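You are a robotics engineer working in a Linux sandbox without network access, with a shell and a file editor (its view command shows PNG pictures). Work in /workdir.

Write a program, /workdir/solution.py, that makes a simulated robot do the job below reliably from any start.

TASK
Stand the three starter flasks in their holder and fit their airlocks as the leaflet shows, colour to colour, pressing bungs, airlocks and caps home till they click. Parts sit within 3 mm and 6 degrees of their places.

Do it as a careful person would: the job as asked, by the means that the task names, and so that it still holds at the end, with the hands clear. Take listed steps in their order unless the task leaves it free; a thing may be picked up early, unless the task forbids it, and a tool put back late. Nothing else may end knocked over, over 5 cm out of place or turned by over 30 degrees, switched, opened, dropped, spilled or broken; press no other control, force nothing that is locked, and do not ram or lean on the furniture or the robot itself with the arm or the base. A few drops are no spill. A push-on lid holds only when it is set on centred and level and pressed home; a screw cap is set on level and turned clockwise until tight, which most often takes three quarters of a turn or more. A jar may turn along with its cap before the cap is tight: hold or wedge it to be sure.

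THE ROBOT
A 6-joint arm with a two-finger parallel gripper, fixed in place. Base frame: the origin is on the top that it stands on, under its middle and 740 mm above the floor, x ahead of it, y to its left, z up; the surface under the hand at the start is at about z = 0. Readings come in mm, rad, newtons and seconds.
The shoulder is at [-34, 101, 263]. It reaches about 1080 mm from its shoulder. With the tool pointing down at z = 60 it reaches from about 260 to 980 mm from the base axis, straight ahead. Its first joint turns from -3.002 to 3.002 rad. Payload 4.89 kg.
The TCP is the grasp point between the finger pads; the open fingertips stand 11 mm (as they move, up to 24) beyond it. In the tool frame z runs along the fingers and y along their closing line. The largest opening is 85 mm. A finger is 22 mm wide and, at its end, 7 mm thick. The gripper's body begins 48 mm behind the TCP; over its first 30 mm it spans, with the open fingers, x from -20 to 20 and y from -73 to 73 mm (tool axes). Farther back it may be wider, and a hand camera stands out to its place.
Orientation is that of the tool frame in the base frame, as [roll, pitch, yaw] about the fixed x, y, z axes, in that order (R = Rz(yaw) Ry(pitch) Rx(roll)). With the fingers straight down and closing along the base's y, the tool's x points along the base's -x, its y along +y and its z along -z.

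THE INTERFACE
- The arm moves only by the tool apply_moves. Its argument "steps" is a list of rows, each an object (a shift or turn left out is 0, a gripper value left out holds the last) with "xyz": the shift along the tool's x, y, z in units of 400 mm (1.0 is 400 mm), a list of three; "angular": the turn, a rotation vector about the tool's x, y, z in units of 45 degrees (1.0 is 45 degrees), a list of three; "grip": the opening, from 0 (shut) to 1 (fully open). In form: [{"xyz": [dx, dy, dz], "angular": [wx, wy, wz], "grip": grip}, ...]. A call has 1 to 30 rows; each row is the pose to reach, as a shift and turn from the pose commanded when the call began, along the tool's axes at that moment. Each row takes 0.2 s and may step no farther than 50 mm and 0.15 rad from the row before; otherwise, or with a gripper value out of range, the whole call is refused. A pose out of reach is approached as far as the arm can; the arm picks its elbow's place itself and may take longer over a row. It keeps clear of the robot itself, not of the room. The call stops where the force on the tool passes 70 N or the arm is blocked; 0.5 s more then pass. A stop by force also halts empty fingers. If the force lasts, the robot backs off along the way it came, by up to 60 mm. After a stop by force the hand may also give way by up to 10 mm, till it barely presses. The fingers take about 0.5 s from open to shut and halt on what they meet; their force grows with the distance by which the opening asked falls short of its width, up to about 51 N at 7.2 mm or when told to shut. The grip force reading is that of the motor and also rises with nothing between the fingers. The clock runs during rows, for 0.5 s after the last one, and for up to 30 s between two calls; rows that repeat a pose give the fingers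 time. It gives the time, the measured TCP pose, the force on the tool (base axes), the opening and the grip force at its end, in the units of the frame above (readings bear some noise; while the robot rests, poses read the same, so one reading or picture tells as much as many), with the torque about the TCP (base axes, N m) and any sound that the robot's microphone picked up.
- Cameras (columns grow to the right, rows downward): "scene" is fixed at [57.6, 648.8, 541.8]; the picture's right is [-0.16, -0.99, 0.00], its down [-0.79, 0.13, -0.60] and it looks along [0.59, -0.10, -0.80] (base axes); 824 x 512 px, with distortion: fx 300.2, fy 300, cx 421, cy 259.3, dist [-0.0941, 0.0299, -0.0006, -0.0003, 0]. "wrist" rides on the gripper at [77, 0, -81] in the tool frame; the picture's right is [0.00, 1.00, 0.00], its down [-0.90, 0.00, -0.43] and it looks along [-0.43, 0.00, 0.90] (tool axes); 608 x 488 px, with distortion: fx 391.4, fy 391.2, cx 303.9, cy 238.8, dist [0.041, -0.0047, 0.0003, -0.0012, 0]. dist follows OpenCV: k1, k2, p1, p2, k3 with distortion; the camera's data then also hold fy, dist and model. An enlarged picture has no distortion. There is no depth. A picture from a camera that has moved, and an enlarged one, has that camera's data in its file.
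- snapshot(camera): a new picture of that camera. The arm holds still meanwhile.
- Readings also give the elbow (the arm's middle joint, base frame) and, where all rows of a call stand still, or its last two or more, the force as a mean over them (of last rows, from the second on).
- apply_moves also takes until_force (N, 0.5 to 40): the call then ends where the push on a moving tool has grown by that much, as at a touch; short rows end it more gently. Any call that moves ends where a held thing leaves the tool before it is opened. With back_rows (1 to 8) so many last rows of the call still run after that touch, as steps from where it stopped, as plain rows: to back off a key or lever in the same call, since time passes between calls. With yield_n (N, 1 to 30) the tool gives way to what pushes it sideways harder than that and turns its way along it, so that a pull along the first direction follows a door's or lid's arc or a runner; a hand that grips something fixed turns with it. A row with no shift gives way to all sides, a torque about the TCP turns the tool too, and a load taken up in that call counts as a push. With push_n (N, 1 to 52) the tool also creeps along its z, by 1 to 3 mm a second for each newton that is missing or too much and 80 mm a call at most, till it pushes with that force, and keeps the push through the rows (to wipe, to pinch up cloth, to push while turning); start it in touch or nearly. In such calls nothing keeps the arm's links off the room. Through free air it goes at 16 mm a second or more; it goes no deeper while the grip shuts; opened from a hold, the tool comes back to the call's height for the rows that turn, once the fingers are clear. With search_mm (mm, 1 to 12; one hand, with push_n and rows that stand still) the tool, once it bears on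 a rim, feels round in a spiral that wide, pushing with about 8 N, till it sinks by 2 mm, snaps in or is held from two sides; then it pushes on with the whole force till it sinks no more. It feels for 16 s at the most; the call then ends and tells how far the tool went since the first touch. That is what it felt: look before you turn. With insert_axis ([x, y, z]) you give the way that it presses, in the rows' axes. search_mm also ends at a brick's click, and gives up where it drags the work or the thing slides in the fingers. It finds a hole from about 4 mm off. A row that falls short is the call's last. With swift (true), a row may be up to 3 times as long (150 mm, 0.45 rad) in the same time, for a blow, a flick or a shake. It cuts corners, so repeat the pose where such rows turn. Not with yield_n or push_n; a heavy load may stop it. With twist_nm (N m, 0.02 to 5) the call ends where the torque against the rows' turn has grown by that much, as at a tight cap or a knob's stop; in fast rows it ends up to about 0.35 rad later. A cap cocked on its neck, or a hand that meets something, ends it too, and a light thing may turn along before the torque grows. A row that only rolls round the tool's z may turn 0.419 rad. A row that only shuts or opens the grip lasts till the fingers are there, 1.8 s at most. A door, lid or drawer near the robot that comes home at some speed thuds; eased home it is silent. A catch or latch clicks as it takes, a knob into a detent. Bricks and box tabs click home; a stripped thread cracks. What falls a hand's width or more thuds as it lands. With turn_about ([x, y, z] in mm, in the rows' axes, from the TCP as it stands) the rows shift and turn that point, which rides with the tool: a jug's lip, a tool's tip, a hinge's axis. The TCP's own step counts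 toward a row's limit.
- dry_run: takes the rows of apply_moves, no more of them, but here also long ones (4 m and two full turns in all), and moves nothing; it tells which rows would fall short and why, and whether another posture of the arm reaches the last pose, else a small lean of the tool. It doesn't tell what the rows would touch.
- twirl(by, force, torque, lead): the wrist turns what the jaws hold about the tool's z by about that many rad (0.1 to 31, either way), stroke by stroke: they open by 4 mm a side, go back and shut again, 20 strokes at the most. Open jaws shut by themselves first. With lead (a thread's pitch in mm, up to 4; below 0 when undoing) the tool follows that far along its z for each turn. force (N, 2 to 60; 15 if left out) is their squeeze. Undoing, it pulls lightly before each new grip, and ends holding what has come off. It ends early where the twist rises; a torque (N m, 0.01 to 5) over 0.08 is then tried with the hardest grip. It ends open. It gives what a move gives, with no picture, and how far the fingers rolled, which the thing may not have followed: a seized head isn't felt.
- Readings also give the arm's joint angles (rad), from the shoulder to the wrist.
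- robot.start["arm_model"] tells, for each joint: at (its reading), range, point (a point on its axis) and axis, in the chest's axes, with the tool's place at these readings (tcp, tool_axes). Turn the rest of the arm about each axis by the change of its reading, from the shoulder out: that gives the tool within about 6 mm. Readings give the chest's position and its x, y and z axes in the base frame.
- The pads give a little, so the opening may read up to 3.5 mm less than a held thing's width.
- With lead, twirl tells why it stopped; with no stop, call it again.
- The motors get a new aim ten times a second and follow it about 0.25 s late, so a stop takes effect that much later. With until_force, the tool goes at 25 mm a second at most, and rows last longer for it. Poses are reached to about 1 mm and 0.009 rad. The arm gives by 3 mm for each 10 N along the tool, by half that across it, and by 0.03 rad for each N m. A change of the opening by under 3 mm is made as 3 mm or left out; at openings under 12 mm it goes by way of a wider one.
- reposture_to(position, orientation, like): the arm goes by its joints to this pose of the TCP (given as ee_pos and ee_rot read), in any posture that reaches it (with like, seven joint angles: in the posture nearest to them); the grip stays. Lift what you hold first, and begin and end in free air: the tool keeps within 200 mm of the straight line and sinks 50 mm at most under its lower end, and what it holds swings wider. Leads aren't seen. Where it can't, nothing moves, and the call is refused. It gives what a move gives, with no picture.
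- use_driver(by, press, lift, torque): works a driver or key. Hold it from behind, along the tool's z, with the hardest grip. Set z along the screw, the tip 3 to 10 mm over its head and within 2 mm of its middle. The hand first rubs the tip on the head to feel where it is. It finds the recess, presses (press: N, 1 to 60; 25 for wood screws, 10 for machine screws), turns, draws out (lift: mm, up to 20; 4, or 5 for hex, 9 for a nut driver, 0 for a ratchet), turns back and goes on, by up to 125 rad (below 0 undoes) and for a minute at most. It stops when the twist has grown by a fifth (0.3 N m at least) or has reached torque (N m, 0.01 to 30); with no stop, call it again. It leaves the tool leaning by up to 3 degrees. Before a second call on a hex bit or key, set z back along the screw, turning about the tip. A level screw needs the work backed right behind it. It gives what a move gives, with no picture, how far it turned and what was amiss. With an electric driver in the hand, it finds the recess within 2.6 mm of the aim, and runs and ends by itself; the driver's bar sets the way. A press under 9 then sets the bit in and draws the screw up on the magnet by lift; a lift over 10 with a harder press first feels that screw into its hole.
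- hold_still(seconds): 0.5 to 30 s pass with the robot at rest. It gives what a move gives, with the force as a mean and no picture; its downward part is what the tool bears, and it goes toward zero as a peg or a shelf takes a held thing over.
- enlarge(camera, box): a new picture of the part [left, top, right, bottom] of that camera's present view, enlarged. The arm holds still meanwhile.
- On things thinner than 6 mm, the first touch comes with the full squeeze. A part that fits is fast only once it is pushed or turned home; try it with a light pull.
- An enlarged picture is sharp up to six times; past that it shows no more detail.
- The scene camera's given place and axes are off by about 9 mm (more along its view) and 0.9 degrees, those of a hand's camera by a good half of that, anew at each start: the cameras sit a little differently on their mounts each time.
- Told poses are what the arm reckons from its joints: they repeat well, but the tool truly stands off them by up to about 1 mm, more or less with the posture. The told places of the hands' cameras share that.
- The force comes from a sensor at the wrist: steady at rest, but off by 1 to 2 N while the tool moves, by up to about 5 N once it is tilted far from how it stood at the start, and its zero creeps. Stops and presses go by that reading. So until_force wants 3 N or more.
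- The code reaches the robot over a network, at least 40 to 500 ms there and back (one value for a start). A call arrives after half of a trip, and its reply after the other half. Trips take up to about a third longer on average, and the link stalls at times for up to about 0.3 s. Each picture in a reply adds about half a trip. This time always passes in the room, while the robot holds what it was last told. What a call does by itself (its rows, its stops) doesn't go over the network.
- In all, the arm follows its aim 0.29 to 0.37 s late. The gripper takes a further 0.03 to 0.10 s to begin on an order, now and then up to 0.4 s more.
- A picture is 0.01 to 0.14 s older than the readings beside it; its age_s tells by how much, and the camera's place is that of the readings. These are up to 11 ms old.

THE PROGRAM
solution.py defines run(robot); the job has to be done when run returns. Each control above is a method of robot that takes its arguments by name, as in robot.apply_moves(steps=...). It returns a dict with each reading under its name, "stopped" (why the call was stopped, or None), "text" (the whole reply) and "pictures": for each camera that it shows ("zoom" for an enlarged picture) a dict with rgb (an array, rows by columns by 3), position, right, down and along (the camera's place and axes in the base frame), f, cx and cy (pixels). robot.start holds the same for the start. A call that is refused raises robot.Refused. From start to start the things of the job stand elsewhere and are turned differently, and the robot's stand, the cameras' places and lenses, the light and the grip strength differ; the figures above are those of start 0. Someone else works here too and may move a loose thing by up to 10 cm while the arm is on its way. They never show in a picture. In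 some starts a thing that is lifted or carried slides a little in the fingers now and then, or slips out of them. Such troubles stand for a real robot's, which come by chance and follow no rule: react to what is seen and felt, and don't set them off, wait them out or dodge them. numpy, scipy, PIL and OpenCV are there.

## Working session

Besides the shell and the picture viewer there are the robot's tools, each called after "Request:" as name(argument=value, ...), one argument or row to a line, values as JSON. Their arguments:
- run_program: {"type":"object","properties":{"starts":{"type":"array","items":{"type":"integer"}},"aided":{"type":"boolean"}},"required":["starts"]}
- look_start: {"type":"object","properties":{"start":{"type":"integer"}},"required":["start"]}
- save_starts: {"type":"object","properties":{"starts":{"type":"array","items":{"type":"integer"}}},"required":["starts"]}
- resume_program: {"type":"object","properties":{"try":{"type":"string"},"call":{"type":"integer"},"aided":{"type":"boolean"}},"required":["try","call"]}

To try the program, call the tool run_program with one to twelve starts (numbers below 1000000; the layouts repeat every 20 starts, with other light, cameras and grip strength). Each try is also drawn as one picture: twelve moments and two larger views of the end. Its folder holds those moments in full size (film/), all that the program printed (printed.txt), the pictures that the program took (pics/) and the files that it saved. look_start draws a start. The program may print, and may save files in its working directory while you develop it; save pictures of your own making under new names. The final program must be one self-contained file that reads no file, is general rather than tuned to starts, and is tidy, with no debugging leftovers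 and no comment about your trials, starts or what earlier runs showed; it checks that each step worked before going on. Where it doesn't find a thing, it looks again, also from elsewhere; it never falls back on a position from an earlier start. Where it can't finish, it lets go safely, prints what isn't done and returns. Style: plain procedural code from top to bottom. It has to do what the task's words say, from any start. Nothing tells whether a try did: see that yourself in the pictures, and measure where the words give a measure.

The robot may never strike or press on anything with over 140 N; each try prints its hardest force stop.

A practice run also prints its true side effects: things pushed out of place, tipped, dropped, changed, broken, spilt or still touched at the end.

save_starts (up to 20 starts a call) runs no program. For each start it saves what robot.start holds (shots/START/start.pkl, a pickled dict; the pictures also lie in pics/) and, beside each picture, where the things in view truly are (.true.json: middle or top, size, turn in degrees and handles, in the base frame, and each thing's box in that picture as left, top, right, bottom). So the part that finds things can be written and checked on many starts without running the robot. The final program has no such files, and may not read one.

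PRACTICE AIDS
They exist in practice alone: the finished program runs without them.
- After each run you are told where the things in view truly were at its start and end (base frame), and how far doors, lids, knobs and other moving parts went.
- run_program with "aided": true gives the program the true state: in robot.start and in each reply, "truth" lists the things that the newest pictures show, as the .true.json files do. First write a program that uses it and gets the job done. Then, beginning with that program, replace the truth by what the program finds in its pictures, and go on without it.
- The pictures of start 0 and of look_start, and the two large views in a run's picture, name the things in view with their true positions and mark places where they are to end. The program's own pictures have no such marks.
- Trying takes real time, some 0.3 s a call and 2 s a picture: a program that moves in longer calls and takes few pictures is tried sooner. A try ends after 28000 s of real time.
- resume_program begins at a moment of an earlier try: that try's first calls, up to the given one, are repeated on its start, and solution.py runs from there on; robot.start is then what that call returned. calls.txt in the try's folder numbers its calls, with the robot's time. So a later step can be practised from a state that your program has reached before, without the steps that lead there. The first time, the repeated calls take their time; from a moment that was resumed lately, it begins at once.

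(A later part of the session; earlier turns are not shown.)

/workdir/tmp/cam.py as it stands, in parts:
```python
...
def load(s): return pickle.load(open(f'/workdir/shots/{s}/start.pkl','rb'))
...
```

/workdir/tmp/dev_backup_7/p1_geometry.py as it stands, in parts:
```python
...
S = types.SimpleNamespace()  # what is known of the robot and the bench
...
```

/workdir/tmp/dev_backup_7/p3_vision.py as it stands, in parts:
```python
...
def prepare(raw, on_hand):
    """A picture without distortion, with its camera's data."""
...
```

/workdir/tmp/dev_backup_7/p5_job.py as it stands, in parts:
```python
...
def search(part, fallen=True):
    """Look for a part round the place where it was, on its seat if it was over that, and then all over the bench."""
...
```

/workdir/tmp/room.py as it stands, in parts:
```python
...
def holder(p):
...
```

```bash
cd /workdir; cat > tmp/t101.py <<'E'
import re,sys,glob
import numpy as np
# list the settle sequences: z of flask origin at each try, with true z afterwards
for d in sorted(sum([glob.glob(g) for g in sys.argv[1:]],[])):
    try: L=open(d+'/full.txt').read().split('\n')
    except: continue
    for i,l in enumerate(L):
        if l.startswith('  settled'):
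            j=i-1; hs=[]
            while L[j].startswith('    ') and re.search(r' n1[0-9] ',L[j]):
                m=re.search(r'F \[([^\]]*)\].* h \[([^\]]*)\]',L[j]); hs.append((float(m.group(2).split()[2]),float(m.group(1).split()[2]))); j-=1
            k=i
            while k<len(L) and not L[k].startswith('  done') and 'RECOVER' not in L[k]: k+=1
            if k==len(L): continue
            m=re.search(r'\[(\w+) flask.*true tilt (\d+) z \[([\d.]+), ([\d.]+)',L[k])
            if not m: print(d,L[k][:80]); continue
            if m.group(1)=='yellow': continue
            print(d[5:],m.group(1),'true',m.group(2),m.group(3),m.group(4),' '.join(f'{h-6:.1f}/{f:.0f}' for h,f in hs[::-1]))
E
python tmp/t101.py 'runs/07[34]*' 'runs/086*'
```

```text
073_start1000 blue true 0 6.0 146.0 3.4/11 0.8/6 0.7/6
073_start1000 red true 0 6.0 146.0 0.8/8 0.7/6
073_start1007 blue true 0 6.0 146.0 1.8/9 -0.7/3 -0.7/3
073_start1007 red true 0 6.0 146.0 -0.5/3 -0.5/3
073_start1012 blue true 0 6.0 146.0 0.1/5 0.1/6
073_start1012 red true 0 6.0 146.0 0.7/10 0.6/11
073_start1013 blue true 0 6.0 146.0 0.4/7 2.7/13 0.1/4 0.0/3
073_start1013 red true 0 6.0 146.0 0.0/5 -0.1/5
073_start1014 blue true 0 6.0 146.0 1.5/8 2.6/10 -0.1/3 0.2/6
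073_start1014 red true 0 6.0 146.0 -0.6/4 -0.6/4
073_start1015 blue true 0 6.0 146.0 1.3/9 -0.7/4 -0.8/5
073_start1015 red true 0 6.0 146.0 -0.3/3 -0.4/4
073_start1016 blue true 0 6.0 146.0 0.1/5 0.1/3
073_start1016 red true 0 6.0 146.0 0.4/5 0.4/5
073_start1017 blue true 0 6.0 146.0 2.4/14 3.1/15 0.7/8 0.7/8
073_start1017 red true 0 6.0 146.0 0.1/9 0.0/9
073_start1018 blue true 0 6.0 146.0 0.4/8 0.5/7
073_start1018 red true 0 6.0 146.0 -0.4/6 -0.5/6
073_start1019 blue true 0 6.0 146.0 0.2/6 0.3/4
073_start1019 red true 0 6.0 146.0 -0.3/6 -0.4/6
073_start1021 red true 0 6.0 146.0 -0.3/3 0.0/2
073_start1021 blue true 0 6.0 146.0 0.4/5 0.4/5
073_start1023 blue true 0 6.0 146.0 0.2/7 -0.1/6
073_start1023 red true 0 6.0 146.0 -0.1/6 -0.2/6
074_start1024 red true 0 6.0 146.0 0.0/3 0.1/3
074_start1024 blue true 0 6.0 146.0 0.6/7 1.9/10 3.2/13 0.6/6 0.3/12
074_start1025 blue true 0 6.0 146.0 -0.1/4 0.0/6
074_start1025 red true 0 6.0 146.0 -0.4/3 -0.4/3
074_start1026 blue true 0 6.0 146.0 2.6/10 2.4/9 0.1/4 0.0/5
074_start1026 red true 0 6.0 146.0 0.4/5 0.4/5
074_start1027 blue true 0 6.0 146.0 2.6/12 0.6/7 0.5/6
074_start1027 red true 0 6.0 146.0 -0.3/5 -0.3/5
074_start1028 blue true 0 6.0 146.0 0.6/7 1.7/7 3.1/9 0.7/6 0.7/11
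074_start1028 red true 0 6.0 146.0 0.7/5 0.6/5
074_start1029 red true 0 6.0 146.0 7.9/13 8.1/15 7.9/14 1.8/5 1.5/8
074_start1029 blue true 0 6.0 146.0 0.2/6 0.2/5
074_start1030 blue true 0 6.0 146.0 -0.4/4 1.6/10 1.6/8 -0.5/3 -0.6/9
074_start1030 red true 0 6.0 146.0 -0.2/7 -0.2/6
074_start1031 blue true 0 6.0 146.0 0.5/3 0.4/4
074_start1031 red true 0 6.0 146.0 0.5/5 0.5/9
074_start1032 blue true 0 6.0 146.0 0.1/5 0.0/4
074_start1032 red true 0 6.0 146.0 0.5/7 0.5/12
074_start1033 blue true 0 6.0 146.0 1.4/7 1.7/11 3.6/12 1.3/7 1.2/12
074_start1033 red true 0 6.0 146.0 1.0/9 0.9/9
074_start1034 blue true 0 6.0 146.0 1.7/8 2.9/10 -0.1/7 -0.1/5
074_start1034 red true 0 6.0 146.0 -0.4/5 -0.5/5
074_start1035 blue true 0 6.0 146.0 2.3/10 0.2/4 0.3/5
074_start1035 red true 0 6.0 146.0 0.2/6 0.3/6
086_start1036 blue true 0 6.0 146.0 2.9/10 0.3/5 0.3/5
086_start1036 red true 0 6.0 146.0 0.1/9 0.1/6
086_start1037 blue true 0 6.0 146.0 1.9/11 2.4/13 0.1/5 0.0/5
086_start1037 red true 0 6.0 146.0 -0.6/3 -0.5/4
086_start1038 blue true 0 6.0 146.0 -0.4/3 0.9/8 2.3/9 -0.2/1 -0.4/9
086_start1038 red true 0 6.0 146.0 0.8/16 0.8/15
086_start1039 blue true 0 6.0 146.0 4.1/16 5.6/18 4.0/16 3.6/13 3.4/18
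086_start1039 red true 0 6.0 146.0 0.6/4 0.4/4
086_start1040 blue true 0 6.0 146.0 1.9/9 2.9/11 0.4/3 0.3/4
086_start1040 red true 0 6.0 146.0 0.2/6 0.2/6
086_start1041 red true 0 6.0 146.0 5.9/15 -0.1/5 0.1/4
086_start1041 blue true 1 8.0 149.0 0.7/5 1.7/8 1.5/8 1.4/9 3.7/18 4.0/17
086_start1043 blue true 0 6.0 146.0 7.4/24 5.1/14 5.0/18 5.1/17 4.8/22
086_start1043 red true 0 6.0 146.0 6.9/23 7.0/21 1.6/11 1.4/9 1.1/15
086_start1044 red true 0 6.0 146.0 6.5/16 6.4/17 0.6/8 0.7/8
086_start1044 blue true 0 6.0 146.0 1.2/6 1.3/6
086_start1045 blue true 0 6.0 146.0 -0.8/5 0.5/7 1.9/10 -0.9/3 -1.0/8
086_start1045 red true 0 6.0 146.0 -0.6/3 -0.6/5
086_start1046 blue true 0 6.0 146.0 0.3/4 1.8/9 3.0/10 0.1/4 0.3/9
086_start1046 red true 0 6.0 146.0 0.5/5 0.3/5
086_start1047 blue true 0 6.0 146.0 0.3/5 2.5/9 3.0/13 0.3/5 0.3/10
086_start1047 red true 0 6.0 146.0 -0.2/6 -0.2/6
086_start1048 blue true 0 6.0 146.0 0.1/5 1.3/7 2.6/11 0.1/6 0.1/10
086_start1048 red true 0 6.0 146.0 0.6/7 0.5/8
```

```bash
cd /workdir; sed -n 110,203p dev/p2_motion.py; cat tmp/t92.py; cat tmp/x_surv.py; cat tmp/reg.txt
```

```text
    def is_free(a, b):
        q = np.linspace(nodes[a], nodes[b], int(np.linalg.norm((nodes[a] - nodes[b]) * JOINT_LEVER) / 20) + 3)
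        from_ends = np.linalg.norm((q[:, None] - ends) * JOINT_LEVER, axis=-1)
        needed = (at_ends + from_ends[..., None] * (0.08, 0.3, 0.1, 0.01)).min(1)
        return np.all(travel_slack(q) >= np.minimum(needed, 0))

    for spread, count in ((0, 0), (0.25, 60), (0.5, 120), (0.9, 200)):
        nodes = np.vstack([nodes, way_stations(ends, spread, count)])
        cost = np.linalg.norm((nodes[:, None] - nodes) * JOINT_LEVER, axis=-1) + 60
        for (a, b), free in checked.items():
            if not free:
                cost[a, b] = cost[b, a] = 0
        for _ in range(150):
            before = dijkstra(cost, indices=0, return_predecessors=True)[1]
            if before[1] < 0:
                break
            path = [1]
            while path[0] != 0:
                path.insert(0, before[path[0]])
            for a, b in zip(path, path[1:]):
                if (a, b) not in checked:
                    checked[a, b] = is_free(a, b)
                if not checked[a, b]:
                    cost[a, b] = cost[b, a] = 0
                    break
            else:
                return nodes[path]
    return None


def take_working_posture():
    """Swing an arm that stands in another posture, as with its wrist turned over, off the wall and bring it round there."""
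    ahead, away = arm_axes(S.joints[None])[1][0] - SHOULDER, to_world(S.holder, (0, -150, 0)) - SHOULDER
    swing = np.arctan2(np.cross(ahead, away)[2], ahead[:2] @ away[:2])
    _, points, axes = arm_axes(S.joints + np.linspace(0, swing, int(abs(swing) / 0.05) + 2)[:, None] * (1, 0, 0, 0, 0, 0))
    send(list(zip(points, axes)))
    q = np.array([np.arctan2(away[1], away[0]) - 0.27, 0, np.pi / 2, np.pi / 2, np.pi / 2, 0])
    _, (p,), (R,) = arm_axes(q[None])
    try:
        note(S.robot.reposture_to(position=p.tolist(), orientation=Rotation.from_matrix(R).as_euler("xyz").tolist(),
                                  like=np.insert(q, 2, 0).tolist()))
    except S.robot.Refused as refusal:
        raise Trouble(f"the arm could not take its working posture ({refusal})")
    S.aim_p, S.aim_R = S.p, S.R


def travel(p, R):
    """Take the tool to a pose in free air, round whatever is in the way."""
    if abs(S.joints - joints_for(S.p, S.R)).max() > 1:
        take_working_posture()
    route = find_route(joints_for(S.aim_p, S.aim_R), joints_for(p, R))
    if route is None:
        raise Trouble("no free way for the arm")
    poses = []
    for a, b in zip(route, route[1:]):
        _, points, axes = arm_axes(np.linspace(a, b, 41))
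        shifts = np.linalg.norm(np.diff(points, axis=0), axis=1) / ROW_MM
        turns = np.linalg.norm(turn_vector(axes[1:] @ axes[:-1].transpose(0, 2, 1)), axis=1) / ROW_RAD
        effort = np.r_[0, np.cumsum(np.maximum(shifts, turns) + 1e-6)]
        shares = np.interp(np.linspace(0, effort[-1], int(effort[-1] * 1.02) + 2)[1:], effort, np.linspace(0, 1, 41))
        _, points, axes = arm_axes(a + shares[:, None] * (b - a))
        poses += list(zip(points, axes)) + [(points[-1], axes[-1])]
    if not send(poses[:-1]):
        raise Trouble(f"the arm was stopped on its way ({S.reply['stopped'] or 'out of reach'})")
    if np.linalg.norm(S.p - S.aim_p) > 5 or np.linalg.norm(turn_vector(S.R @ S.aim_R.T)) > 0.03:
        S.aim_p, S.aim_R = S.p, S.R


def viewpoint(target, distance, away_from=(), along=None):
    """A tool pose that shows the target to the hand's camera: not from the given directions, and from steeply above
    or else as nearly along a line as can be."""
    tilts, bearings, rolls = np.meshgrid(np.radians([4, 14, 24, 34, 44, 54]), np.arange(12) * np.pi / 6,
                                         np.arange(12) * np.pi / 6)
    tilts, bearings, rolls = tilts.ravel(), bearings.ravel(), rolls.ravel()
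    outward = np.stack([np.sin(tilts) * np.cos(bearings), np.sin(tilts) * np.sin(bearings), np.cos(tilts)], 1)
    right = unit(np.cross(outward, np.stack([np.cos(rolls), np.sin(rolls), 0 * rolls], 1)))
    R = np.stack([right, np.cross(-outward, right), -outward], -1) @ turn([-0.1, 0, 0]) @ S.camera_axes
    p = target + distance * outward - R @ S.camera_place
    q = joints_for(p, R)
    cost = np.linalg.norm((q - joints_for(S.aim_p, S.aim_R)) * JOINT_LEVER, axis=1) + 900 * tilts
    if along is not None:
        cost += 3000 * np.arccos(np.minimum(abs(outward @ along), 1))
    for direction in away_from:
        cost += 3000 * np.maximum(0.55 - angle_between(outward, direction), 0)
    possible = in_range(q) & (elbow_room(q) > 8)
    order = [i for i in np.argsort(cost) if possible[i]]
    for i in order[:300]:
        sight = target + np.arange(70, distance, 15)[:, None] * outward[i]
        blocked = any(distance_to(thing, sight).min() < 12 < distance_to(thing, target)
                      for thing in known_things() if thing is not S.held)
        if not blocked and np.all(travel_slack(q[i:i + 1]) >= (8, 0, 0, 0)):
            return p[i], R[i]
    raise Trouble("no place to look from")
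exec(open('/workdir/tmp/t90.py').read().split("if __name__")[0])
runs=sorted(r[5:] for r in glob.glob('runs/06[1-8]_*')+glob.glob('runs/07[02]_*') if os.path.exists(r+'/log/p0004.pkl') and len(glob.glob(r+'/log/p*.pkl'))>10)
runs=list({r.split('start')[1]:r for r in runs}.values())[int(sys.argv[1])::2]
rng=np.random.default_rng(int(sys.argv[1]))
R=eval(sys.argv[2])
for run in runs:
    fs=sorted(glob.glob(f'runs/{run}/log/p*.pkl'))
    n=next(i for i,f in enumerate(fs) if pickle.load(open(f,'rb'))[1]['mount_slack']==2)
    pics,final=survey_pics(run,n); h0=dict(S.holder)
    adjust(pics,[on_table(S.holder)],R,True); m=S.mount.copy(); h=dict(S.holder)
    cams=[camera(p) for p in pics]
    out=[]
    for k in range(3):
        d=rng.normal(size=6)*(3.7,3.7,7.2,.0075,.0075,.0055)*2
        for p,(pl,ax) in zip(pics,cams):
            p['axes']=turn(d[3:])@ax; p['place']=pl-d[:3]@p['axes']
        S.mount=np.zeros(6); S.holder.update(h)
        adjust(pics[:1],[on_table(S.holder,40)],(30,20,14,8,4))
        S.mount_slack=7.; calibrate_camera(pics); S.mount_slack=7.; fit=adjust(pics,[on_table(S.holder)],(2,),True)
        e=np.linalg.norm(S.holder['o']-h['o']); em=np.linalg.norm(S.mount[:3]-d[:3])
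        out.append(f'{e:.1f}/{em:.1f}/{fit[0]}'+(f' !!{d[:3]}' if e>0.6 or em>1 else ''))
    print(run,n,'vs final',np.round(np.linalg.norm(m[:3]-final[0][:3]),1),np.round(np.linalg.norm(h['o']-final[1]),1),out,flush=True)

def work():
    say(0, 'HOLDER', S.holder['o'], np.degrees(yaw_of(S.holder)), 'mount', S.mount[:3], np.degrees(S.mount[3:]), 'cast', S.cast)
def finish(): pass
051_start40 31s ASIDE bai 62(58,-105:25+35+2), bfl 6, yfl 18, rfl 6, bbu 0, ybu 1, rbu 6, bai 13, yai 12, rai 18, bbe 0, ybe 1, rbe 0, bca 2, yca 6, rca 13
051_start41 191s rfl 27, yfl 10, bfl 6, rbu 6, ybu 1, bbu 0, rai 13, yai 31, bai 13, rbe 0, ybe 21, bbe 0, rca 2, yca 3, bca 2
051_start43 121s ASIDE bai 29, bfl 19, yfl 7, rfl 6, bbu 0, ybu 1, rbu 0, bai 13, yai 37, rai 46, bbe 0, ybe 1, rbe 21, bca 18, yca 3, rca 16
051_start44 56s ASIDE yai 30, rfl 19, yfl 7, bfl 11, rbu 0, ybu 1, bbu 0, rai 13, yai 14, bai 188(58,90:25+115+48), rbe 15, ybe 1, bbe 21, rca 2, yca 3, bca 29
051_start45 33s bfl 6, yfl 18, rfl 6, bbu 6, ybu 1, rbu 0, bai 13, yai 132(44,-105:20+97+14), rai 13, bbe 0, ybe 18, rbe 18, bca 2, yca 23, rca 11
051_start46 34s ASIDE rai 55(58,-90:25+30+0), bfl 6, yfl 10, rfl 11, bbu 0, ybu 1, rbu 0, bai 45, yai 13, rai 13, bbe 0, ybe 22, rbe 0, bca 2, yca 13, rca 2
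051_start48 17s bfl 12, yfl 7, rfl 6, bbu 0, ybu 12, rbu 0, bai 13, yai 25, rai 69(52,-90:0+56+13), bbe 0, ybe 1, rbe 22, bca 6, yca 3, rca 29
051_start50 29s bfl 27, yfl 10, rfl 6, bbu 13, ybu 1, rbu 0, bai 13, yai 41, ASIDE rai 98(82,-90:45+53+0), rai 13, bbe 0, ybe 1, rbe 0, bca 6, yca 3, rca 21
bell: there is no room to take it
bell: lost
051_start53 59s bfl 11, yfl 19, rfl 6, bbu 0, ybu 1, rbu 6, bai 88(58,105:25+36+27), yai 12, rai 85(38,75:8+45+33), ybe 1, rbe 18, yca 3, rca 6
051_start55 51s ASIDE yai 52(58,-90:25+27+0), bfl 19, yfl 7, rfl 6, bbu 0, ybu 6, rbu 0, bai 13, yai 12, rai 27, bbe 0, ybe 43, rbe 18, bca 6, yca 21, rca 13
051_start58 44s bfl 27 NOROUTE2, yfl 7, rfl 6, bbu 0, ybu 1, rbu 0, bai 13, yai 1, rai 13, bbe 0, ybe 1, rbe 13, bca 2, yca 34, rca 6
051_start59 46s ASIDE yai 1, ASIDE bai 57(58,-105:25+30+2), bfl 25, yfl 7, rfl 11, bbu 6, ybu 1, rbu 6, bai 15, yai 12, rai 44, bbe 18, ybe 1, rbe 18, bca 20, yca 3, rca 2
blue flask: there is no room to take it
blue flask: lost
061_start62 39s ASIDE yai 43, ASIDE rbe 0, yfl 7, rfl 11, ybu 1, rbu 6, yai 23, rai 14, ybe 1, rbe 25, yca 15, rca 13
061_start67 43s bfl 6, yfl 10, rfl 6, bbu 0, ybu 22, rbu 13, bai 13, yai 37, rai 27, bbe 0, ybe 25, rbe 0, bca 34, yca 13, rca 40
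061_start69 36s rfl 11, yfl 18, bfl 66(113,45:12+48+6), rbu 8, ybu 1, bbu 0, rai 75(52,90:0+15+60), yai 12, bai 47, rbe 25, ybe 1, bbe 10, rca 13, yca 14, bca 2
061_start71 32s ASIDE yai 30, ASIDE bai 3, bfl 10, yfl 10, rfl 6, bbu 13, ybu 1, rbu 0, bai 13, yai 12, rai 13, bbe 0, ybe 18, rbe 20, bca 2, yca 12, rca 2
061_start72 33s bfl 16, yfl 7, rfl 11, bbu 0, ybu 1, rbu 6, bai 13, yai 88(58,-120:25+30+33), rai 13, bbe 13, ybe 1, rbe 18, bca 6, yca 6, rca 25
061_start74 31s ASIDE rai 54(58,-105:25+26+2), bfl 19, yfl 7, rfl 6, bbu 6, ybu 1, rbu 6, bai 164(58,-90:25+127+13), yai 12, rai 13, bbe 0, ybe 24, rbe 18, bca 2, yca 3, rca 6
061_start76 20s bfl 6, yfl 7, rfl 6, bbu 18, ybu 1, rbu 7, bai 35, yai 47, rai 21, bbe 0, ybe 20, rbe 15, bca 13, yca 6, rca 6
061_start77 25s bfl 19, yfl 10, rfl 6, bbu 10, ybu 1, rbu 0, bai 19, yai 128(58,-105:25+89+14), rai 54(66,-75:8+36+10), bbe 0, ybe 18, rbe 0, bca 13, yca 3, rca 11
```

```bash
cd /workdir; grep -n "^def \|^[A-Z_]* =" dev/p3_vision.py; sed -n '/^MOUNT_DOUBT/,/^def project/p' dev/p3_vision.py | head -60; sed -n '/^def freedom/,/^def finger_edges/p' dev/p3_vision.py | head -130
```

```text
6:LOOKS = ("red", "yellow", "blue", "grey", "bare", "glass", "hidden")
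8:TABLE_CHROMA = np.array([0.27, 0.30])
9:MOUNT_DOUBT = np.array([5, 5, 9, 0.012, 0.012, 0.012])  # how far the hand's camera may sit off its told pose
12:def prepare(raw, on_hand):
26:def chroma(pic):
31:def classify(pic, cast):
45:def take_picture():
52:def camera(pic):
59:def pixels(pic, seen):
64:def project(pic, points):
69:def at_height(pic, pixel, z):
76:def sample(image, points, outside=0):
81:def corners(low, high):
85:def faces_of(thing):
105:def fill(image, outline, value):
109:def hull_order(points):
113:def hand_mask(pic):
131:def outlines(pic, things):
149:def draw(pic, things):
161:def find_edges(pic, drawing, things, reach):
197:def finger_edges(pic, reach):
213:def locate_edges(pic, maps, sign, pale, points, normal, reach):
238:def freedom(things, pivot, frame, shifts, turns):
244:def adjust(pics, groups, reaches=(10, 5, 3, 2), calibrate=False):
295:def top_view(pics, images, grid):
305:def best_match(view, grid, pattern, radius, yaws):
320:def share(region):
324:def holder_pattern(x, y):
334:def grid_of(low, high, z, cell):
339:def find_holder(pics, low=(-500, -1100), high=(1150, 1100), cell=6.0):
347:def stand_pattern(x, y):
353:def leaflet_pattern(x, y):
360:def find_fixtures(pics):
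376:def on_table(thing, shift=12):
380:def at_rest(thing):
393:def backdrop(pic, thing):
409:def match(pic, layers, thing, search):
436:def hole_mismatch(pic, thing):
445:def tell_ends(pic, part):
459:def likeness(pics, thing, backdrops=None):
468:def colour_shown(pic, part):
476:def resting_poses(kind, place, fallen):
489:def find_part(pics, thing, near=None, fallen=False):
530:def weigh(fit, amount):
534:def level_out(pics, thing):
MOUNT_DOUBT = np.array([5, 5, 9, 0.012, 0.012, 0.012])  # how far the hand's camera may sit off its told pose


def prepare(raw, on_hand):
    """A picture without distortion, with its camera's data."""
    lens = np.array([[raw["f"], 0, raw["cx"]], [0, raw.get("fy", raw["f"]), raw["cy"]], [0, 0, 1]], float)
    size = raw["rgb"].shape[1::-1]
    u, v = cv2.initUndistortRectifyMap(lens, np.array(raw.get("dist", [0] * 5), float), None, lens, size, cv2.CV_32F)
    left, _, right = np.linalg.svd(np.array([raw["right"], raw["down"], raw["along"]], float))
    axes, place = left @ right, np.array(raw["position"], float)
    tool = axes.T @ S.camera_axes
    return {"rgb": cv2.remap(raw["rgb"].astype(np.float32), u, v, cv2.INTER_CUBIC, None, cv2.BORDER_REPLICATE),
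            "outside": (u < 1) | (v < 1) | (u > size[0] - 2) | (v > size[1] - 2),
            "f": lens.diagonal()[:2], "centre": lens[:2, 2], "place": place, "axes": axes,
            "hand": (place - tool @ S.camera_place, tool, S.width) if on_hand else None}


def chroma(pic):
    rgb = np.log(np.maximum(cv2.GaussianBlur(pic["rgb"], (0, 0), 0.7), 0) + 4)
    return rgb[..., :2] - rgb[..., 1:]


def classify(pic, cast):
    """Add, for each look, a map from 0 to 1 of where the picture shows it."""
    u, v = np.moveaxis(chroma(pic) - cast, -1, 0)
    light = cv2.GaussianBlur(pic["rgb"].max(-1), (0, 0), 0.7)
    lit = (light - 28) / 16
    margins = [np.minimum.reduce([(u - v - 0.3) / 0.2, (u - 0.35) / 0.2, lit]),
               np.minimum.reduce([(v - u - 0.3) / 0.2, (0.33 + 0.06 * v - u) / 0.08, lit]),
               np.minimum.reduce([(-u - v - 0.33) / 0.14, lit]),
               np.minimum.reduce([(0.35 - u - v) / 0.14, (0.11 + u + v) / 0.1, (0.2 - abs(u - v)) / 0.1, (light - 55) / 25])]
    pic["maps"] = np.stack([np.clip(m + 0.5, 0, 1) for m in margins], -1).astype(np.float32)
    pic["light"] = light
    return pic


def take_picture():
    """A new picture from the hand; its camera's pose also tells the tool's pose more finely than the readings."""
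    pic = prepare(S.robot.snapshot(camera="wrist")["pictures"]["wrist"], True)
    set_pose(*pic["hand"][:2])
    return classify(pic, S.cast)


def camera(pic):
    """The place of a picture's camera, and its right, down and along as rows."""
    if pic["hand"] is None:
        return pic["place"], pic["axes"]
    return pic["place"] + S.mount[:3] @ pic["axes"], turn(S.mount[3:]).T @ pic["axes"]


def pixels(pic, seen):
    """Where points that are given in the camera's axes show in the picture."""
    return pic["centre"] + pic["f"] * seen[..., :2] / np.maximum(seen[..., 2:], 8)


def project(pic, points):
def freedom(things, pivot, frame, shifts, turns):
    """Things that move as one: by about these shifts along a frame's axes, and these turns about them at a pivot."""
    return {"things": things, "pivot": np.array(pivot, float), "frame": frame,
            "spread": np.r_[np.broadcast_to(shifts, 3), np.broadcast_to(turns, 3)] + 1e-6}


def adjust(pics, groups, reaches=(10, 5, 3, 2), calibrate=False):
    """Move the groups, and the camera on its mount if asked, till their edges fit; gives each one's fitting points.

    The fingers' edges help with the camera only once it is nearly right, since they are so close to it."""
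    spread = np.concatenate([group["spread"] for group in groups] + [calibrate * MOUNT_DOUBT + 1e-6])
    moved = np.r_[np.zeros(6 * len(groups)), calibrate * S.mount]
    others = [thing for thing in known_things() if not any(thing is t for g in groups for t in g["things"])]
    fitting = np.zeros(len(groups), int)
    for reach in reaches:
        rows, offsets, weights, owners = [], [], [], []
        for pic in pics:
            place, axes = camera(pic)
            drawing = draw(pic, others + [thing for group in groups for thing in group["things"]])
            edges = [find_edges(pic, drawing, group["things"], reach) for group in groups]
            if calibrate and reach < 7:
                edges.append(finger_edges(pic, 2 * reach))
            for i, (points, normal, offset) in enumerate(edges):
                seen = (points - place) @ axes.T
                normal = normal * pic["f"] / seen[:, 2:]
                slope = np.c_[normal, -np.sum(normal * seen[:, :2], 1) / seen[:, 2]]
                row = np.zeros((len(points), len(spread)))
                if i < len(groups):
                    lever, frame = points - groups[i]["pivot"], groups[i]["frame"]
                    row[:, 6 * i:6 * i + 6] = np.c_[slope @ axes @ frame, np.cross(lever, slope @ axes) @ frame]
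                row[:, -6:] = -np.c_[slope, np.cross(seen, slope)]
                rows.append(row * spread)
                offsets.append(offset)
                weights.append(np.full(len(points), 4 / (1 + len(points) / 40)))
                owners.append(np.full(len(points), i))
        rows, offsets, weights, owners = (np.concatenate(column) for column in (rows, offsets, weights, owners))
        misfit = 0 * offsets
        for tolerance in np.geomspace(reach, max(0.7, reach / 5), 6):
            weighted = rows.T * weights / (1 + (misfit / tolerance) ** 2) ** 2
            step = np.linalg.solve(weighted @ rows + np.eye(len(spread)), weighted @ offsets - moved / spread)
            misfit = offsets - rows @ step
        step *= spread
        moved += step
        for i, group in enumerate(groups):
            shift, twist = group["frame"] @ step[6 * i:6 * i + 3], turn(group["frame"] @ step[6 * i + 3:6 * i + 6])
            for thing in group["things"]:
                thing["o"] = group["pivot"] + shift + twist @ (thing["o"] - group["pivot"])
                thing["R"] = twist @ thing["R"]
            group["pivot"] = group["pivot"] + shift
            fitting[i] = np.sum(abs(misfit[owners == i]) < 1.2)
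        if calibrate:
            S.mount = moved[-6:].copy()
    return fitting


# ---------------------------------------------------------------- finding things

def top_view(pics, images, grid):
    """The mean of the pictures' images at the points of a grid in space; 0 where none of them sees."""
    total, count = 0, 0
    for pic, image in zip(pics, images):
        flat = project(pic, grid)
        seen = 1 - sample(hand_mask(pic).astype(np.float32), flat, 1)[..., None]
        total, count = total + seen * sample(image, flat).reshape(*grid.shape[:2], -1), count + seen
    return (total / np.maximum(count, 1)).astype(np.float32)


def best_match(view, grid, pattern, radius, yaws):
    """The place and turn at which a pattern fits all layers of a top view best, and how well."""
    cell = np.linalg.norm(grid[1, 0] - grid[0, 0])
    x, y = np.mgrid[-int(radius / cell):int(radius / cell) + 1, -int(radius / cell):int(radius / cell) + 1] * cell
    best = (-np.inf,)
    for yaw in yaws:
        weights = pattern(x * np.cos(yaw) + y * np.sin(yaw), y * np.cos(yaw) - x * np.sin(yaw))
        fits = [cv2.filter2D(view[..., i], -1, w.astype(np.float32), borderType=cv2.BORDER_CONSTANT)
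                for i, w in enumerate(weights)]
        fit = np.prod(np.maximum(fits, 0.02), 0) ** (1 / len(fits))
        if fit.max() > best[0]:
            best = fit.max(), grid[np.unravel_index(fit.argmax(), fit.shape)] * (1, 1, 0), yaw
    return best


def share(region):
    return region / max(region.sum(), 1)


def holder_pattern(x, y):
    weights = []
    for colour in COLOURS:
        radius, along = np.hypot(x - pocket_x(colour), y), abs(x - pocket_x(colour))
        label = (along < 36) & (abs(y + 58) < 9)
        around = ((radius > 35) & (radius < 44)) | ((along < 50) & (abs(y + 79) < 6)) | ((abs(along - 50) < 7) & (abs(y + 58) < 9))
        weights.append((share(radius < 29) + share(label) - 2 * share(around)) / 2)
    return weights


def grid_of(low, high, z, cell):
    x, y = np.mgrid[low[0]:high[0]:cell, low[1]:high[1]:cell]
    return np.stack([x, y, 0 * x + z], -1)


def find_holder(pics, low=(-500, -1100), high=(1150, 1100), cell=6.0):
    grid = grid_of(low, high, 13, cell)
    tints = [np.clip(chroma(pic) @ [[1, -1.6, -0.9], [-1, 1, -0.9]] + (0, 0.1, 0), 0, 1) for pic in pics]
    view = top_view(pics, [tint.astype(np.float32) for tint in tints], grid)
    fit, place, yaw = best_match(view, grid, holder_pattern, 180, np.radians(np.arange(0, 360, 3)))
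    return fit, new_thing("holder", None, place, turn(yaw * UP))


def stand_pattern(x, y):
    holes = [np.hypot(x - place, y) for place in (-66, 0, 66)]
    body, around = (abs(x) < 90) & (abs(y) < 26), (abs(x) < 105) & (abs(y) < 41)
    return [share((r > 8) & (r < 14)) - share(r < 4.5) for r in holes] + [2 * share(body) - 2 * share(around & ~body)]


def leaflet_pattern(x, y):
    sheet = (abs(x) < LEAFLET_WIDTH / 2) & (y > 0) & (y < 45)
    before = (abs(x) < LEAFLET_WIDTH / 2) & (y < 0) & (y > -25)
    beside = (abs(abs(x) - LEAFLET_WIDTH / 2 - 20) < 20) & (y > 0) & (y < 45)
    return [share(sheet) - 0.7 * share(before) - 0.3 * share(beside)]


def find_fixtures(pics):
    """Find the leaflet and the airlock stand, which the hand has to keep clear of."""
    wood = [np.clip(np.log((pic["light"] + 1) / cv2.blur(pic["light"] + 1, (99, 99))), -0.7, 0.3)
            * (1 - pic["maps"].max(-1)) for pic in pics]
    searches = [("leaflet", 3, 5.0, [pic["maps"][..., GREY] for pic in pics], leaflet_pattern, 260, range(-30, 31, 2)),
                ("stand", STAND_SIZE[2], 2.5, [np.dstack([light] * 4) for light in wood], stand_pattern, 115, range(-90, 90, 3))]
    S.fixtures = []
    for kind, z, cell, images, pattern, radius, turns in searches:
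```

```bash
cd /workdir; cat tmp/t90.py; cat tmp/lib.py; sed -n '/^def find_edges/,/^def freedom/p' dev/p3_vision.py
```

```text
exec(open('/workdir/tmp/lib.py').read())
import glob
def survey_pics(run,n=9):
    fs=sorted(glob.glob(f'runs/{run}/log/p*.pkl'))
    raws=[pickle.load(open(f,'rb')) for f in fs[:n+1]]
    S.faces={}; vars(S).update(copy.deepcopy(raws[n][1]) if len(raws)>n else {}); cast=S.cast; final=(S.mount.copy(),S.holder['o'].copy())
    vars(S).update(copy.deepcopy(raws[n-1][1])); S.cast=cast
    return [classify(prepare(r[0],True),cast) for r in raws[:n]],final
import copy
if __name__=='__main__':
    run=sys.argv[1]
    pics,final=survey_pics(run); h0=dict(S.holder)
    print('final',final)
    def show(tag): print(tag,S.holder['o'],np.degrees(yaw_of(S.holder)),S.mount[:3],np.degrees(S.mount[3:]))
    for r in (14,10,6,3,2):
        n=adjust(pics,[on_table(S.holder)],(r,),True); show(f'{r} {n}')
    ims=[]
    def fing(pic):
        im=fine_overlay(pic,[S.holder],2)
        pts,n,off=finger_edges(pic,6)
        for p,q in zip(project(pic,pts),project(pic,pts)+n*off[:,None]):
            cv2.circle(im,tuple((p*2).astype(int).tolist()),2,(0,255,0),-1); cv2.circle(im,tuple((q*2).astype(int).tolist()),2,(255,0,255),-1)
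        return im
    ims.append(fing(pics[-1]))
    fe=finger_edges
    finger_edges=lambda pic,reach:(np.zeros((0,3)),np.zeros((0,2)),np.zeros(0))
    S.holder.update(h0); S.mount=np.zeros(6)
    for r in (14,10,6,3,2):
        n=adjust(pics,[on_table(S.holder)],(r,),True); show(f'nofing {r} {n}')
    finger_edges=fe
    ims.append(fing(pics[-1]))
    mont(ims,2)
import sys,time,pickle,os
os.chdir('/workdir')
for f in ('p1_geometry','p2_motion','p3_vision','p4_plan','p5_job'): exec(compile(open(f'dev/{f}.py').read(),f'dev/{f}.py','exec'))
np.set_printoptions(precision=2,suppress=True,linewidth=200)
def reset():
    S.camera_place=np.array([76.9,-.05,-80.2]); S.camera_axes=np.array([[0,1,0],[-.9027,0,-.4303],[-.4303,0,.9027]])
    S.doubt=0; S.held=S.grasp=None; S.clicked=False; S.opening=85.
    S.fixtures, S.parts, S.faces, S.keep_out = [], [], {}, BENCH_GEAR + UNSEEN
    S.mount, S.mount_slack, S.cast = np.zeros(6), 7.0, np.zeros(2)
    S.random = np.random.default_rng(0)
PAL=np.array([(0,0,255),(0,255,255),(255,80,0),(255,255,255),(0,120,0),(200,0,200),(0,255,0)],np.uint8)
def overlay(pic,things=None,k=1):
    numbers,faces,looks=draw(pic,known_things() if things is None else things)
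    L=cv2.resize(looks[numbers].astype(np.uint8),None,fx=k,fy=k,interpolation=0)
    im=cv2.resize(np.clip(pic['rgb'][:,:,::-1],0,255).astype(np.uint8),None,fx=k,fy=k,interpolation=cv2.INTER_CUBIC)
    e=(cv2.morphologyEx(L,cv2.MORPH_GRADIENT,np.ones((2,2)))>0)
    im[e]=(0,255,0)
    return im
def maps_im(pic):
    return np.clip(pic['maps'][...,:4]@PAL[:4].astype(np.float32)+0.25*pic['rgb'][:,:,::-1],0,255).astype(np.uint8)
def mont(ims,n,path='tmp/a.png',size=None):
    ims=[cv2.resize(i,size) if size else i for i in ims]
    while len(ims)%n: ims.append(np.zeros_like(ims[0]))
    cv2.imwrite(path,np.vstack([np.hstack(ims[i:i+n]) for i in range(0,len(ims),n)]))
S.doubt=0
NAMES={'flask':'taped flask','bung':'bung','airlock':'banded airlock','bell':'bell','cap':'dust cap'}
def true_of(part,T):
    c=[t for t in T if NAMES[part['kind']] in t['name'] and (part['kind']=='bell' or part['colour'] in t['name'])]
    return min(c,key=lambda t:np.linalg.norm(t['centre']-middle_of(part))) if c else None
def from_truth(T):
    out={}
    for t in T:
        for k,n in NAMES.items():
            if n in t['name'] and (k!='bell' or 'white' in t['name']):
                c=t['name'].split()[0]; c='red' if c=='white' else c
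                if k=='airlock':
                    if t['tilt']!=90 or t['centre'][2]!=17: continue
                    a=level(np.radians(t['yaw']-90))
                else:
                    if t['tilt']>0: continue
                    a=UP
                p=new_thing(k,c,np.array(t['centre'])-a*OUTLINE[k][0][-1]/2,align(UP,a)); p['flat']=True
                out[(t['name'],tuple(t['centre']))]=p
    return list(out.values())
def load_run(run):
    reset(); L=pickle.load(open(f'runs/{run}/log.pkl','rb')); pics=[]; T=[]
    for tag,raw,S.p,S.R,S.width,tr in L:
        pics.append(prepare(raw,tag!='scene')); T+=tr or []
    fit,S.holder=find_holder(pics[:1]); pics=pics[2:]
    grid=to_world(S.holder,grid_of((-380,-300),(400,180),0,10.))
    S.cast=np.median(top_view(pics,[chroma(p) for p in pics],grid).reshape(-1,2),0)-TABLE_CHROMA
    for p in pics: classify(p,S.cast)
    o=S.holder['o']
    fit,S.holder=find_holder(pics,o[:2]-260,o[:2]+260,4.)
    adjust(pics,[on_table(S.holder)],(14,10,6,3,2),True); S.mount_slack=2
    return pics,T
def load_pic(run,call):
    raw,st,T=pickle.load(open(f'runs/{run}/log/p{call:04d}.pkl','rb'))
    S.faces={}; vars(S).update(st)
    return classify(prepare(raw,True),S.cast),T
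def crop(im,pic,P,half,k):
    c=(project(pic,P)*k).astype(int); h=int(half*k)
    im=cv2.copyMakeBorder(im,h,h,h,h,cv2.BORDER_CONSTANT)
    c=np.clip(c,0,np.array(im.shape[1::-1])-2*h)
    return im[c[1]:c[1]+2*h,c[0]:c[0]+2*h]
def rgb_im(pic,k=1): return cv2.resize(np.clip(pic['rgb'][:,:,::-1],0,255).astype(np.uint8),None,fx=k,fy=k,interpolation=cv2.INTER_CUBIC)
def fine_overlay(pic,things,k=4,reach=None):
    im=rgb_im(pic,k)
    for thing,look,outline,pts in outlines(pic,things):
        cv2.polylines(im,[np.round(((outline+0.5)*k-0.5)*16).astype(np.int32)],True,(0,255,0) if look<BARE else (0,140,0),1,cv2.LINE_AA,4)
    if reach:
        pts,n,off=find_edges(pic,draw(pic,known_things()),things,reach)
        for p in project(pic,pts)+n*off[:,None]: cv2.circle(im,tuple(np.round(((p+0.5)*k-0.5)*16).astype(int).tolist()),24,(255,0,255),-1,cv2.LINE_AA,4)
    return im
def load_zoom(run,call):
    raw,st,T=pickle.load(open(f'runs/{run}/log/z{call:04d}.pkl','rb'))
    S.faces={}; vars(S).update(st)
    return raw,T
def find_edges(pic, drawing, things, reach):
    """Points on the things' expected edges, the edges' normals, and how far out along these they really show."""
    numbers, faces, looks = drawing
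    ours = np.array([False] + [any(face[0] is thing for thing in things) for face in faces] + [False])

    def number_at(points):
        return cv2.remap(numbers, points[None].astype(np.float32), None, cv2.INTER_NEAREST, None,
                         cv2.BORDER_CONSTANT, len(faces) + 1)[0]

    found = []
    for number in np.flatnonzero(ours):
        _, look, outline, points = faces[number - 1]
        sides = np.roll(outline, -1, 0) - outline
        ends = np.cumsum(np.linalg.norm(sides, axis=1))
        if ends[-1] < 8:
            continue
        steps = np.arange(0.5, ends[-1], max(2.5, ends[-1] / 150))
        side = np.searchsorted(ends, steps)
        share = (ends[side] - steps) / np.linalg.norm(sides[side], axis=1)
        points = share[:, None] * points[side] + (1 - share[:, None]) * np.roll(points, -1, 0)[side]
        flat, normal = project(pic, points), unit(sides[side] @ [[0, -1], [1, 0]])
        beyond = number_at(flat + 2.2 * normal)
        keep = number_at(flat - 0.8 * normal) == number
        keep &= (looks[beyond] != look) | ((look == GREY) & ~ours[beyond])
        keep &= (look < BARE) | (ours[beyond] & (looks[beyond] < BARE))
        for distance in (2.2, 3 + reach, -3 - reach):
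            keep &= looks[number_at(flat + distance * normal)] != HIDDEN
        found.append((points[keep], normal[keep], np.full(keep.sum(), look), looks[beyond][keep]))
    if sum(len(face[0]) for face in found) < 6:
        return np.zeros((0, 3)), np.zeros((0, 2)), np.zeros(0)
    points, normal, inner, outer = (np.concatenate(column) for column in zip(*found))

    sign = (inner[:, None] == np.arange(4)).astype(float) - (outer[:, None] == np.arange(4))
    return locate_edges(pic, pic["maps"], sign, (inner == GREY) & (outer >= GREY), points, normal, reach)


def finger_edges(pic, reach):
    """The same for the far sides and the ends of the finger pads."""
    p, R, width = pic["hand"]
    y, z = width / 2, fingertip(width)
    points, normals = [], []
    for side in (-1, 1):
        middle = project(pic, p + R @ (0, side * y, z - 15))
        for a, b in (((-11, side * y, z - 30), (-11, side * y, z - 7)), ((-5, side * y, z), (5, side * y, z))):
            points.append(p + np.linspace(a, b, 10) @ R.T)
            first, last = project(pic, points[-1][[0, -1]])
            normal = unit((last - first) @ [[0, -1], [1, 0]])
            normals += [normal * np.sign(normal @ (first - middle))] * 10
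    dark = np.clip(3 - 4 * pic["light"] / np.median(pic["light"]), 0, 1)
    return locate_edges(pic, dark, np.ones((40, 1)), np.zeros(40, bool), np.vstack(points), np.array(normals), reach)


def locate_edges(pic, maps, sign, pale, points, normal, reach):
    """Search along each normal for the step down in a signed sum of maps; at pale points any contrast counts too."""
    flat = project(pic, points)
    along = np.arange(-reach - 3, reach + 3.1, 0.5)

    def steps_in(image):
        profile = sample(image, flat[:, None] + along[:, None] * normal[:, None])
        total = np.cumsum(profile.reshape(len(flat), len(along), -1), 1)
        return (2 * total[:, 6:-6] - total[:, :-12] - total[:, 12:]) / 6

    step = np.sum(steps_in(maps) * sign[:, None], -1)
    contrast = np.linalg.norm(steps_in(pic["rgb"]), axis=-1) / (sample(pic["light"], flat[None]).T + 20)
    step[pale] = 0.2 * step[pale] + 0.9 * (contrast / (contrast + 0.12))[pale]
    best = np.argmax(step * (1 - 0.3 * (along[6:-6] / reach) ** 2), 1)
    offset = along[6:-6][best] + 0.25

    # The edge lies where the colour is half way between those on its two sides.
    rgb = sample(pic["rgb"], flat[:, None] + (offset[:, None] + np.arange(-3, 3.1, 0.5))[..., None] * normal[:, None])
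    inside, outside = rgb[:, :3].mean(1, keepdims=True), rgb[:, -3:].mean(1, keepdims=True)
    mix = np.sum((rgb - outside) * (inside - outside), -1) / (np.sum((inside - outside) ** 2, -1) + 1)
    fine = 0.5 * np.clip(mix[:, 2:-2], -0.2, 1.2).sum(1) - 2.25
    keep = step[np.arange(len(best)), best] > 0.35
    return points[keep], normal[keep], (offset + np.clip(fine, -1.5, 1.5))[keep]


def freedom(things, pivot, frame, shifts, turns):
```

```bash
cd /workdir; cat > tmp/t102.py <<'E'
exec(open('/workdir/tmp/t90.py').read().split("if __name__")[0])
runs=sorted(r[5:] for g in sys.argv[1:] for r in glob.glob('runs/'+g) if len(glob.glob(r+'/log/p*.pkl'))>10)
for run in runs:
    fs=sorted(glob.glob(f'runs/{run}/log/p*.pkl'))
    L=[pickle.load(open(f,'rb')) for f in fs[:22]]
    n=next(i for i,l in enumerate(L) if l[1]['mount_slack']==2)
    st=next(l[1] for l in L if l[1]['doubt']==0)
    T=[t for l in L[:n] for t in l[2] if 'holder' in t['name']]
    S.faces={}; vars(S).update(copy.deepcopy(st))
    pics=[prepare(l[0],True) for l in L[:n]]
    yaws=[np.degrees(np.arctan2(*p['axes'][0][[1,0]])) for p in pics]
    tilts=[np.degrees(np.arccos(-p['axes'][2][2])) for p in pics]
    print(run,n,'err',S.holder['o'][:2]-T[0]['centre'][:2],'mount',S.mount[:3],np.degrees(S.mount[3:]),'yaws',np.round(yaws).astype(int),'tilts',np.round(tilts).astype(int))
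E
python tmp/t102.py '073*' '074*' '086*'
```

```text
Traceback (most recent call last):
  File "/workdir/tmp/t102.py", line 13, in <module>
    print(run,n,'err',S.holder['o'][:2]-T[0]['centre'][:2],'mount',S.mount[:3],np.degrees(S.mount[3:]),'yaws',np.round(yaws).astype(int),'tilts',np.round(tilts).astype(int))
                                        ~^^^
IndexError: list index out of range
```

```bash
cd /workdir; python - <<'E'
import pickle,glob
for f in sorted(glob.glob('runs/086_start1043/log/p*.pkl'))[:10]:
    l=pickle.load(open(f,'rb')); print(f,[t['name'] for t in l[2]][:30])
E
ls runs/086_start1043; grep -i holder runs/086_start1043/*.txt | head -5
```

```text
runs/086_start1043/log/p0004.pkl ['red taped flask', 'white airlock bell', 'yellow taped flask', 'white airlock bell', 'blue taped flask', 'white airlock bell', 'red bung', 'red banded airlock', 'red dust cap', 'yellow bung', 'yellow banded airlock', 'yellow dust cap', 'blue bung', 'blue banded airlock', 'blue dust cap']
runs/086_start1043/log/p0006.pkl ['red taped flask', 'white airlock bell', 'yellow taped flask', 'white airlock bell', 'blue taped flask', 'white airlock bell', 'red bung', 'red banded airlock', 'red dust cap', 'yellow bung', 'yellow banded airlock', 'yellow dust cap', 'blue bung', 'blue banded airlock', 'blue dust cap']
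runs/086_start1043/log/p0008.pkl ['red taped flask', 'white airlock bell', 'yellow taped flask', 'white airlock bell', 'blue taped flask', 'white airlock bell', 'red bung', 'red banded airlock', 'red dust cap', 'yellow bung', 'yellow banded airlock', 'yellow dust cap', 'blue bung', 'blue banded airlock', 'blue dust cap']
runs/086_start1043/log/p0010.pkl ['red taped flask', 'white airlock bell', 'yellow taped flask', 'white airlock bell', 'blue taped flask', 'white airlock bell', 'red bung', 'red banded airlock', 'red dust cap', 'yellow bung', 'yellow banded airlock', 'yellow dust cap', 'blue bung', 'blue banded airlock', 'blue dust cap', 'airlock leaflet']
runs/086_start1043/log/p0012.pkl ['red taped flask', 'white airlock bell', 'yellow taped flask', 'white airlock bell', 'blue taped flask', 'white airlock bell', 'red bung', 'red banded airlock', 'red dust cap', 'yellow bung', 'yellow banded airlock', 'yellow dust cap', 'blue bung', 'blue banded airlock', 'blue dust cap', 'airlock leaflet']
runs/086_start1043/log/p0014.pkl ['red taped flask', 'white airlock bell', 'yellow taped flask', 'white airlock bell', 'blue taped flask', 'white airlock bell', 'red bung', 'red banded airlock', 'red dust cap', 'yellow bung', 'yellow banded airlock', 'yellow dust cap', 'blue bung', 'blue banded airlock', 'blue dust cap', 'airlock stand']
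runs/086_start1043/log/p0016.pkl ['red taped flask', 'white airlock bell', 'yellow taped flask', 'white airlock bell', 'blue taped flask', 'white airlock bell', 'red bung', 'red banded airlock', 'red dust cap', 'yellow bung', 'yellow banded airlock', 'yellow dust cap', 'blue bung', 'blue banded airlock', 'blue dust cap']
runs/086_start1043/log/p0018.pkl ['red taped flask', 'white airlock bell', 'yellow taped flask', 'white airlock bell', 'blue taped flask', 'white airlock bell', 'red bung', 'red banded airlock', 'red dust cap', 'yellow bung', 'yellow banded airlock', 'yellow dust cap', 'blue bung', 'blue banded airlock', 'blue dust cap', 'airlock stand']
runs/086_start1043/log/p0020.pkl ['red taped flask', 'white airlock bell', 'yellow taped flask', 'white airlock bell', 'blue taped flask', 'white airlock bell', 'red bung', 'red banded airlock', 'red dust cap', 'yellow bung', 'yellow banded airlock', 'yellow dust cap', 'blue bung', 'blue banded airlock', 'blue dust cap', 'airlock stand']
runs/086_start1043/log/p0022.pkl ['red taped flask', 'white airlock bell', 'yellow taped flask', 'white airlock bell', 'blue taped flask', 'white airlock bell', 'red bung', 'red banded airlock', 'red dust cap', 'yellow bung', 'yellow banded airlock', 'yellow dust cap', 'blue bung', 'blue banded airlock', 'blue dust cap', 'airlock stand']
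calls.txt
film
film.png
full.txt
log
pics
printed.txt
solution.py
runs/086_start1043/full.txt:END red tilt 0 [6.0, 146.0] centre in holder [-0.6 -5.  76. ] est [-0.7 -0.1 75.4]
runs/086_start1043/full.txt:END yellow tilt 4 [5.0, 152.0] centre in holder [ 4.4 -1.7 78. ] est [ 2.7  2.4 78.4]
runs/086_start1043/full.txt:END blue tilt 0 [6.0, 146.0] centre in holder [ 0.4 -2.5 76. ] est [-1.6  1.  75.3]
runs/086_start1043/printed.txt:END red tilt 0 [6.0, 146.0] centre in holder [-0.6 -5.  76. ] est [-0.7 -0.1 75.4]
runs/086_start1043/printed.txt:END yellow tilt 4 [5.0, 152.0] centre in holder [ 4.4 -1.7 78. ] est [ 2.7  2.4 78.4]
```

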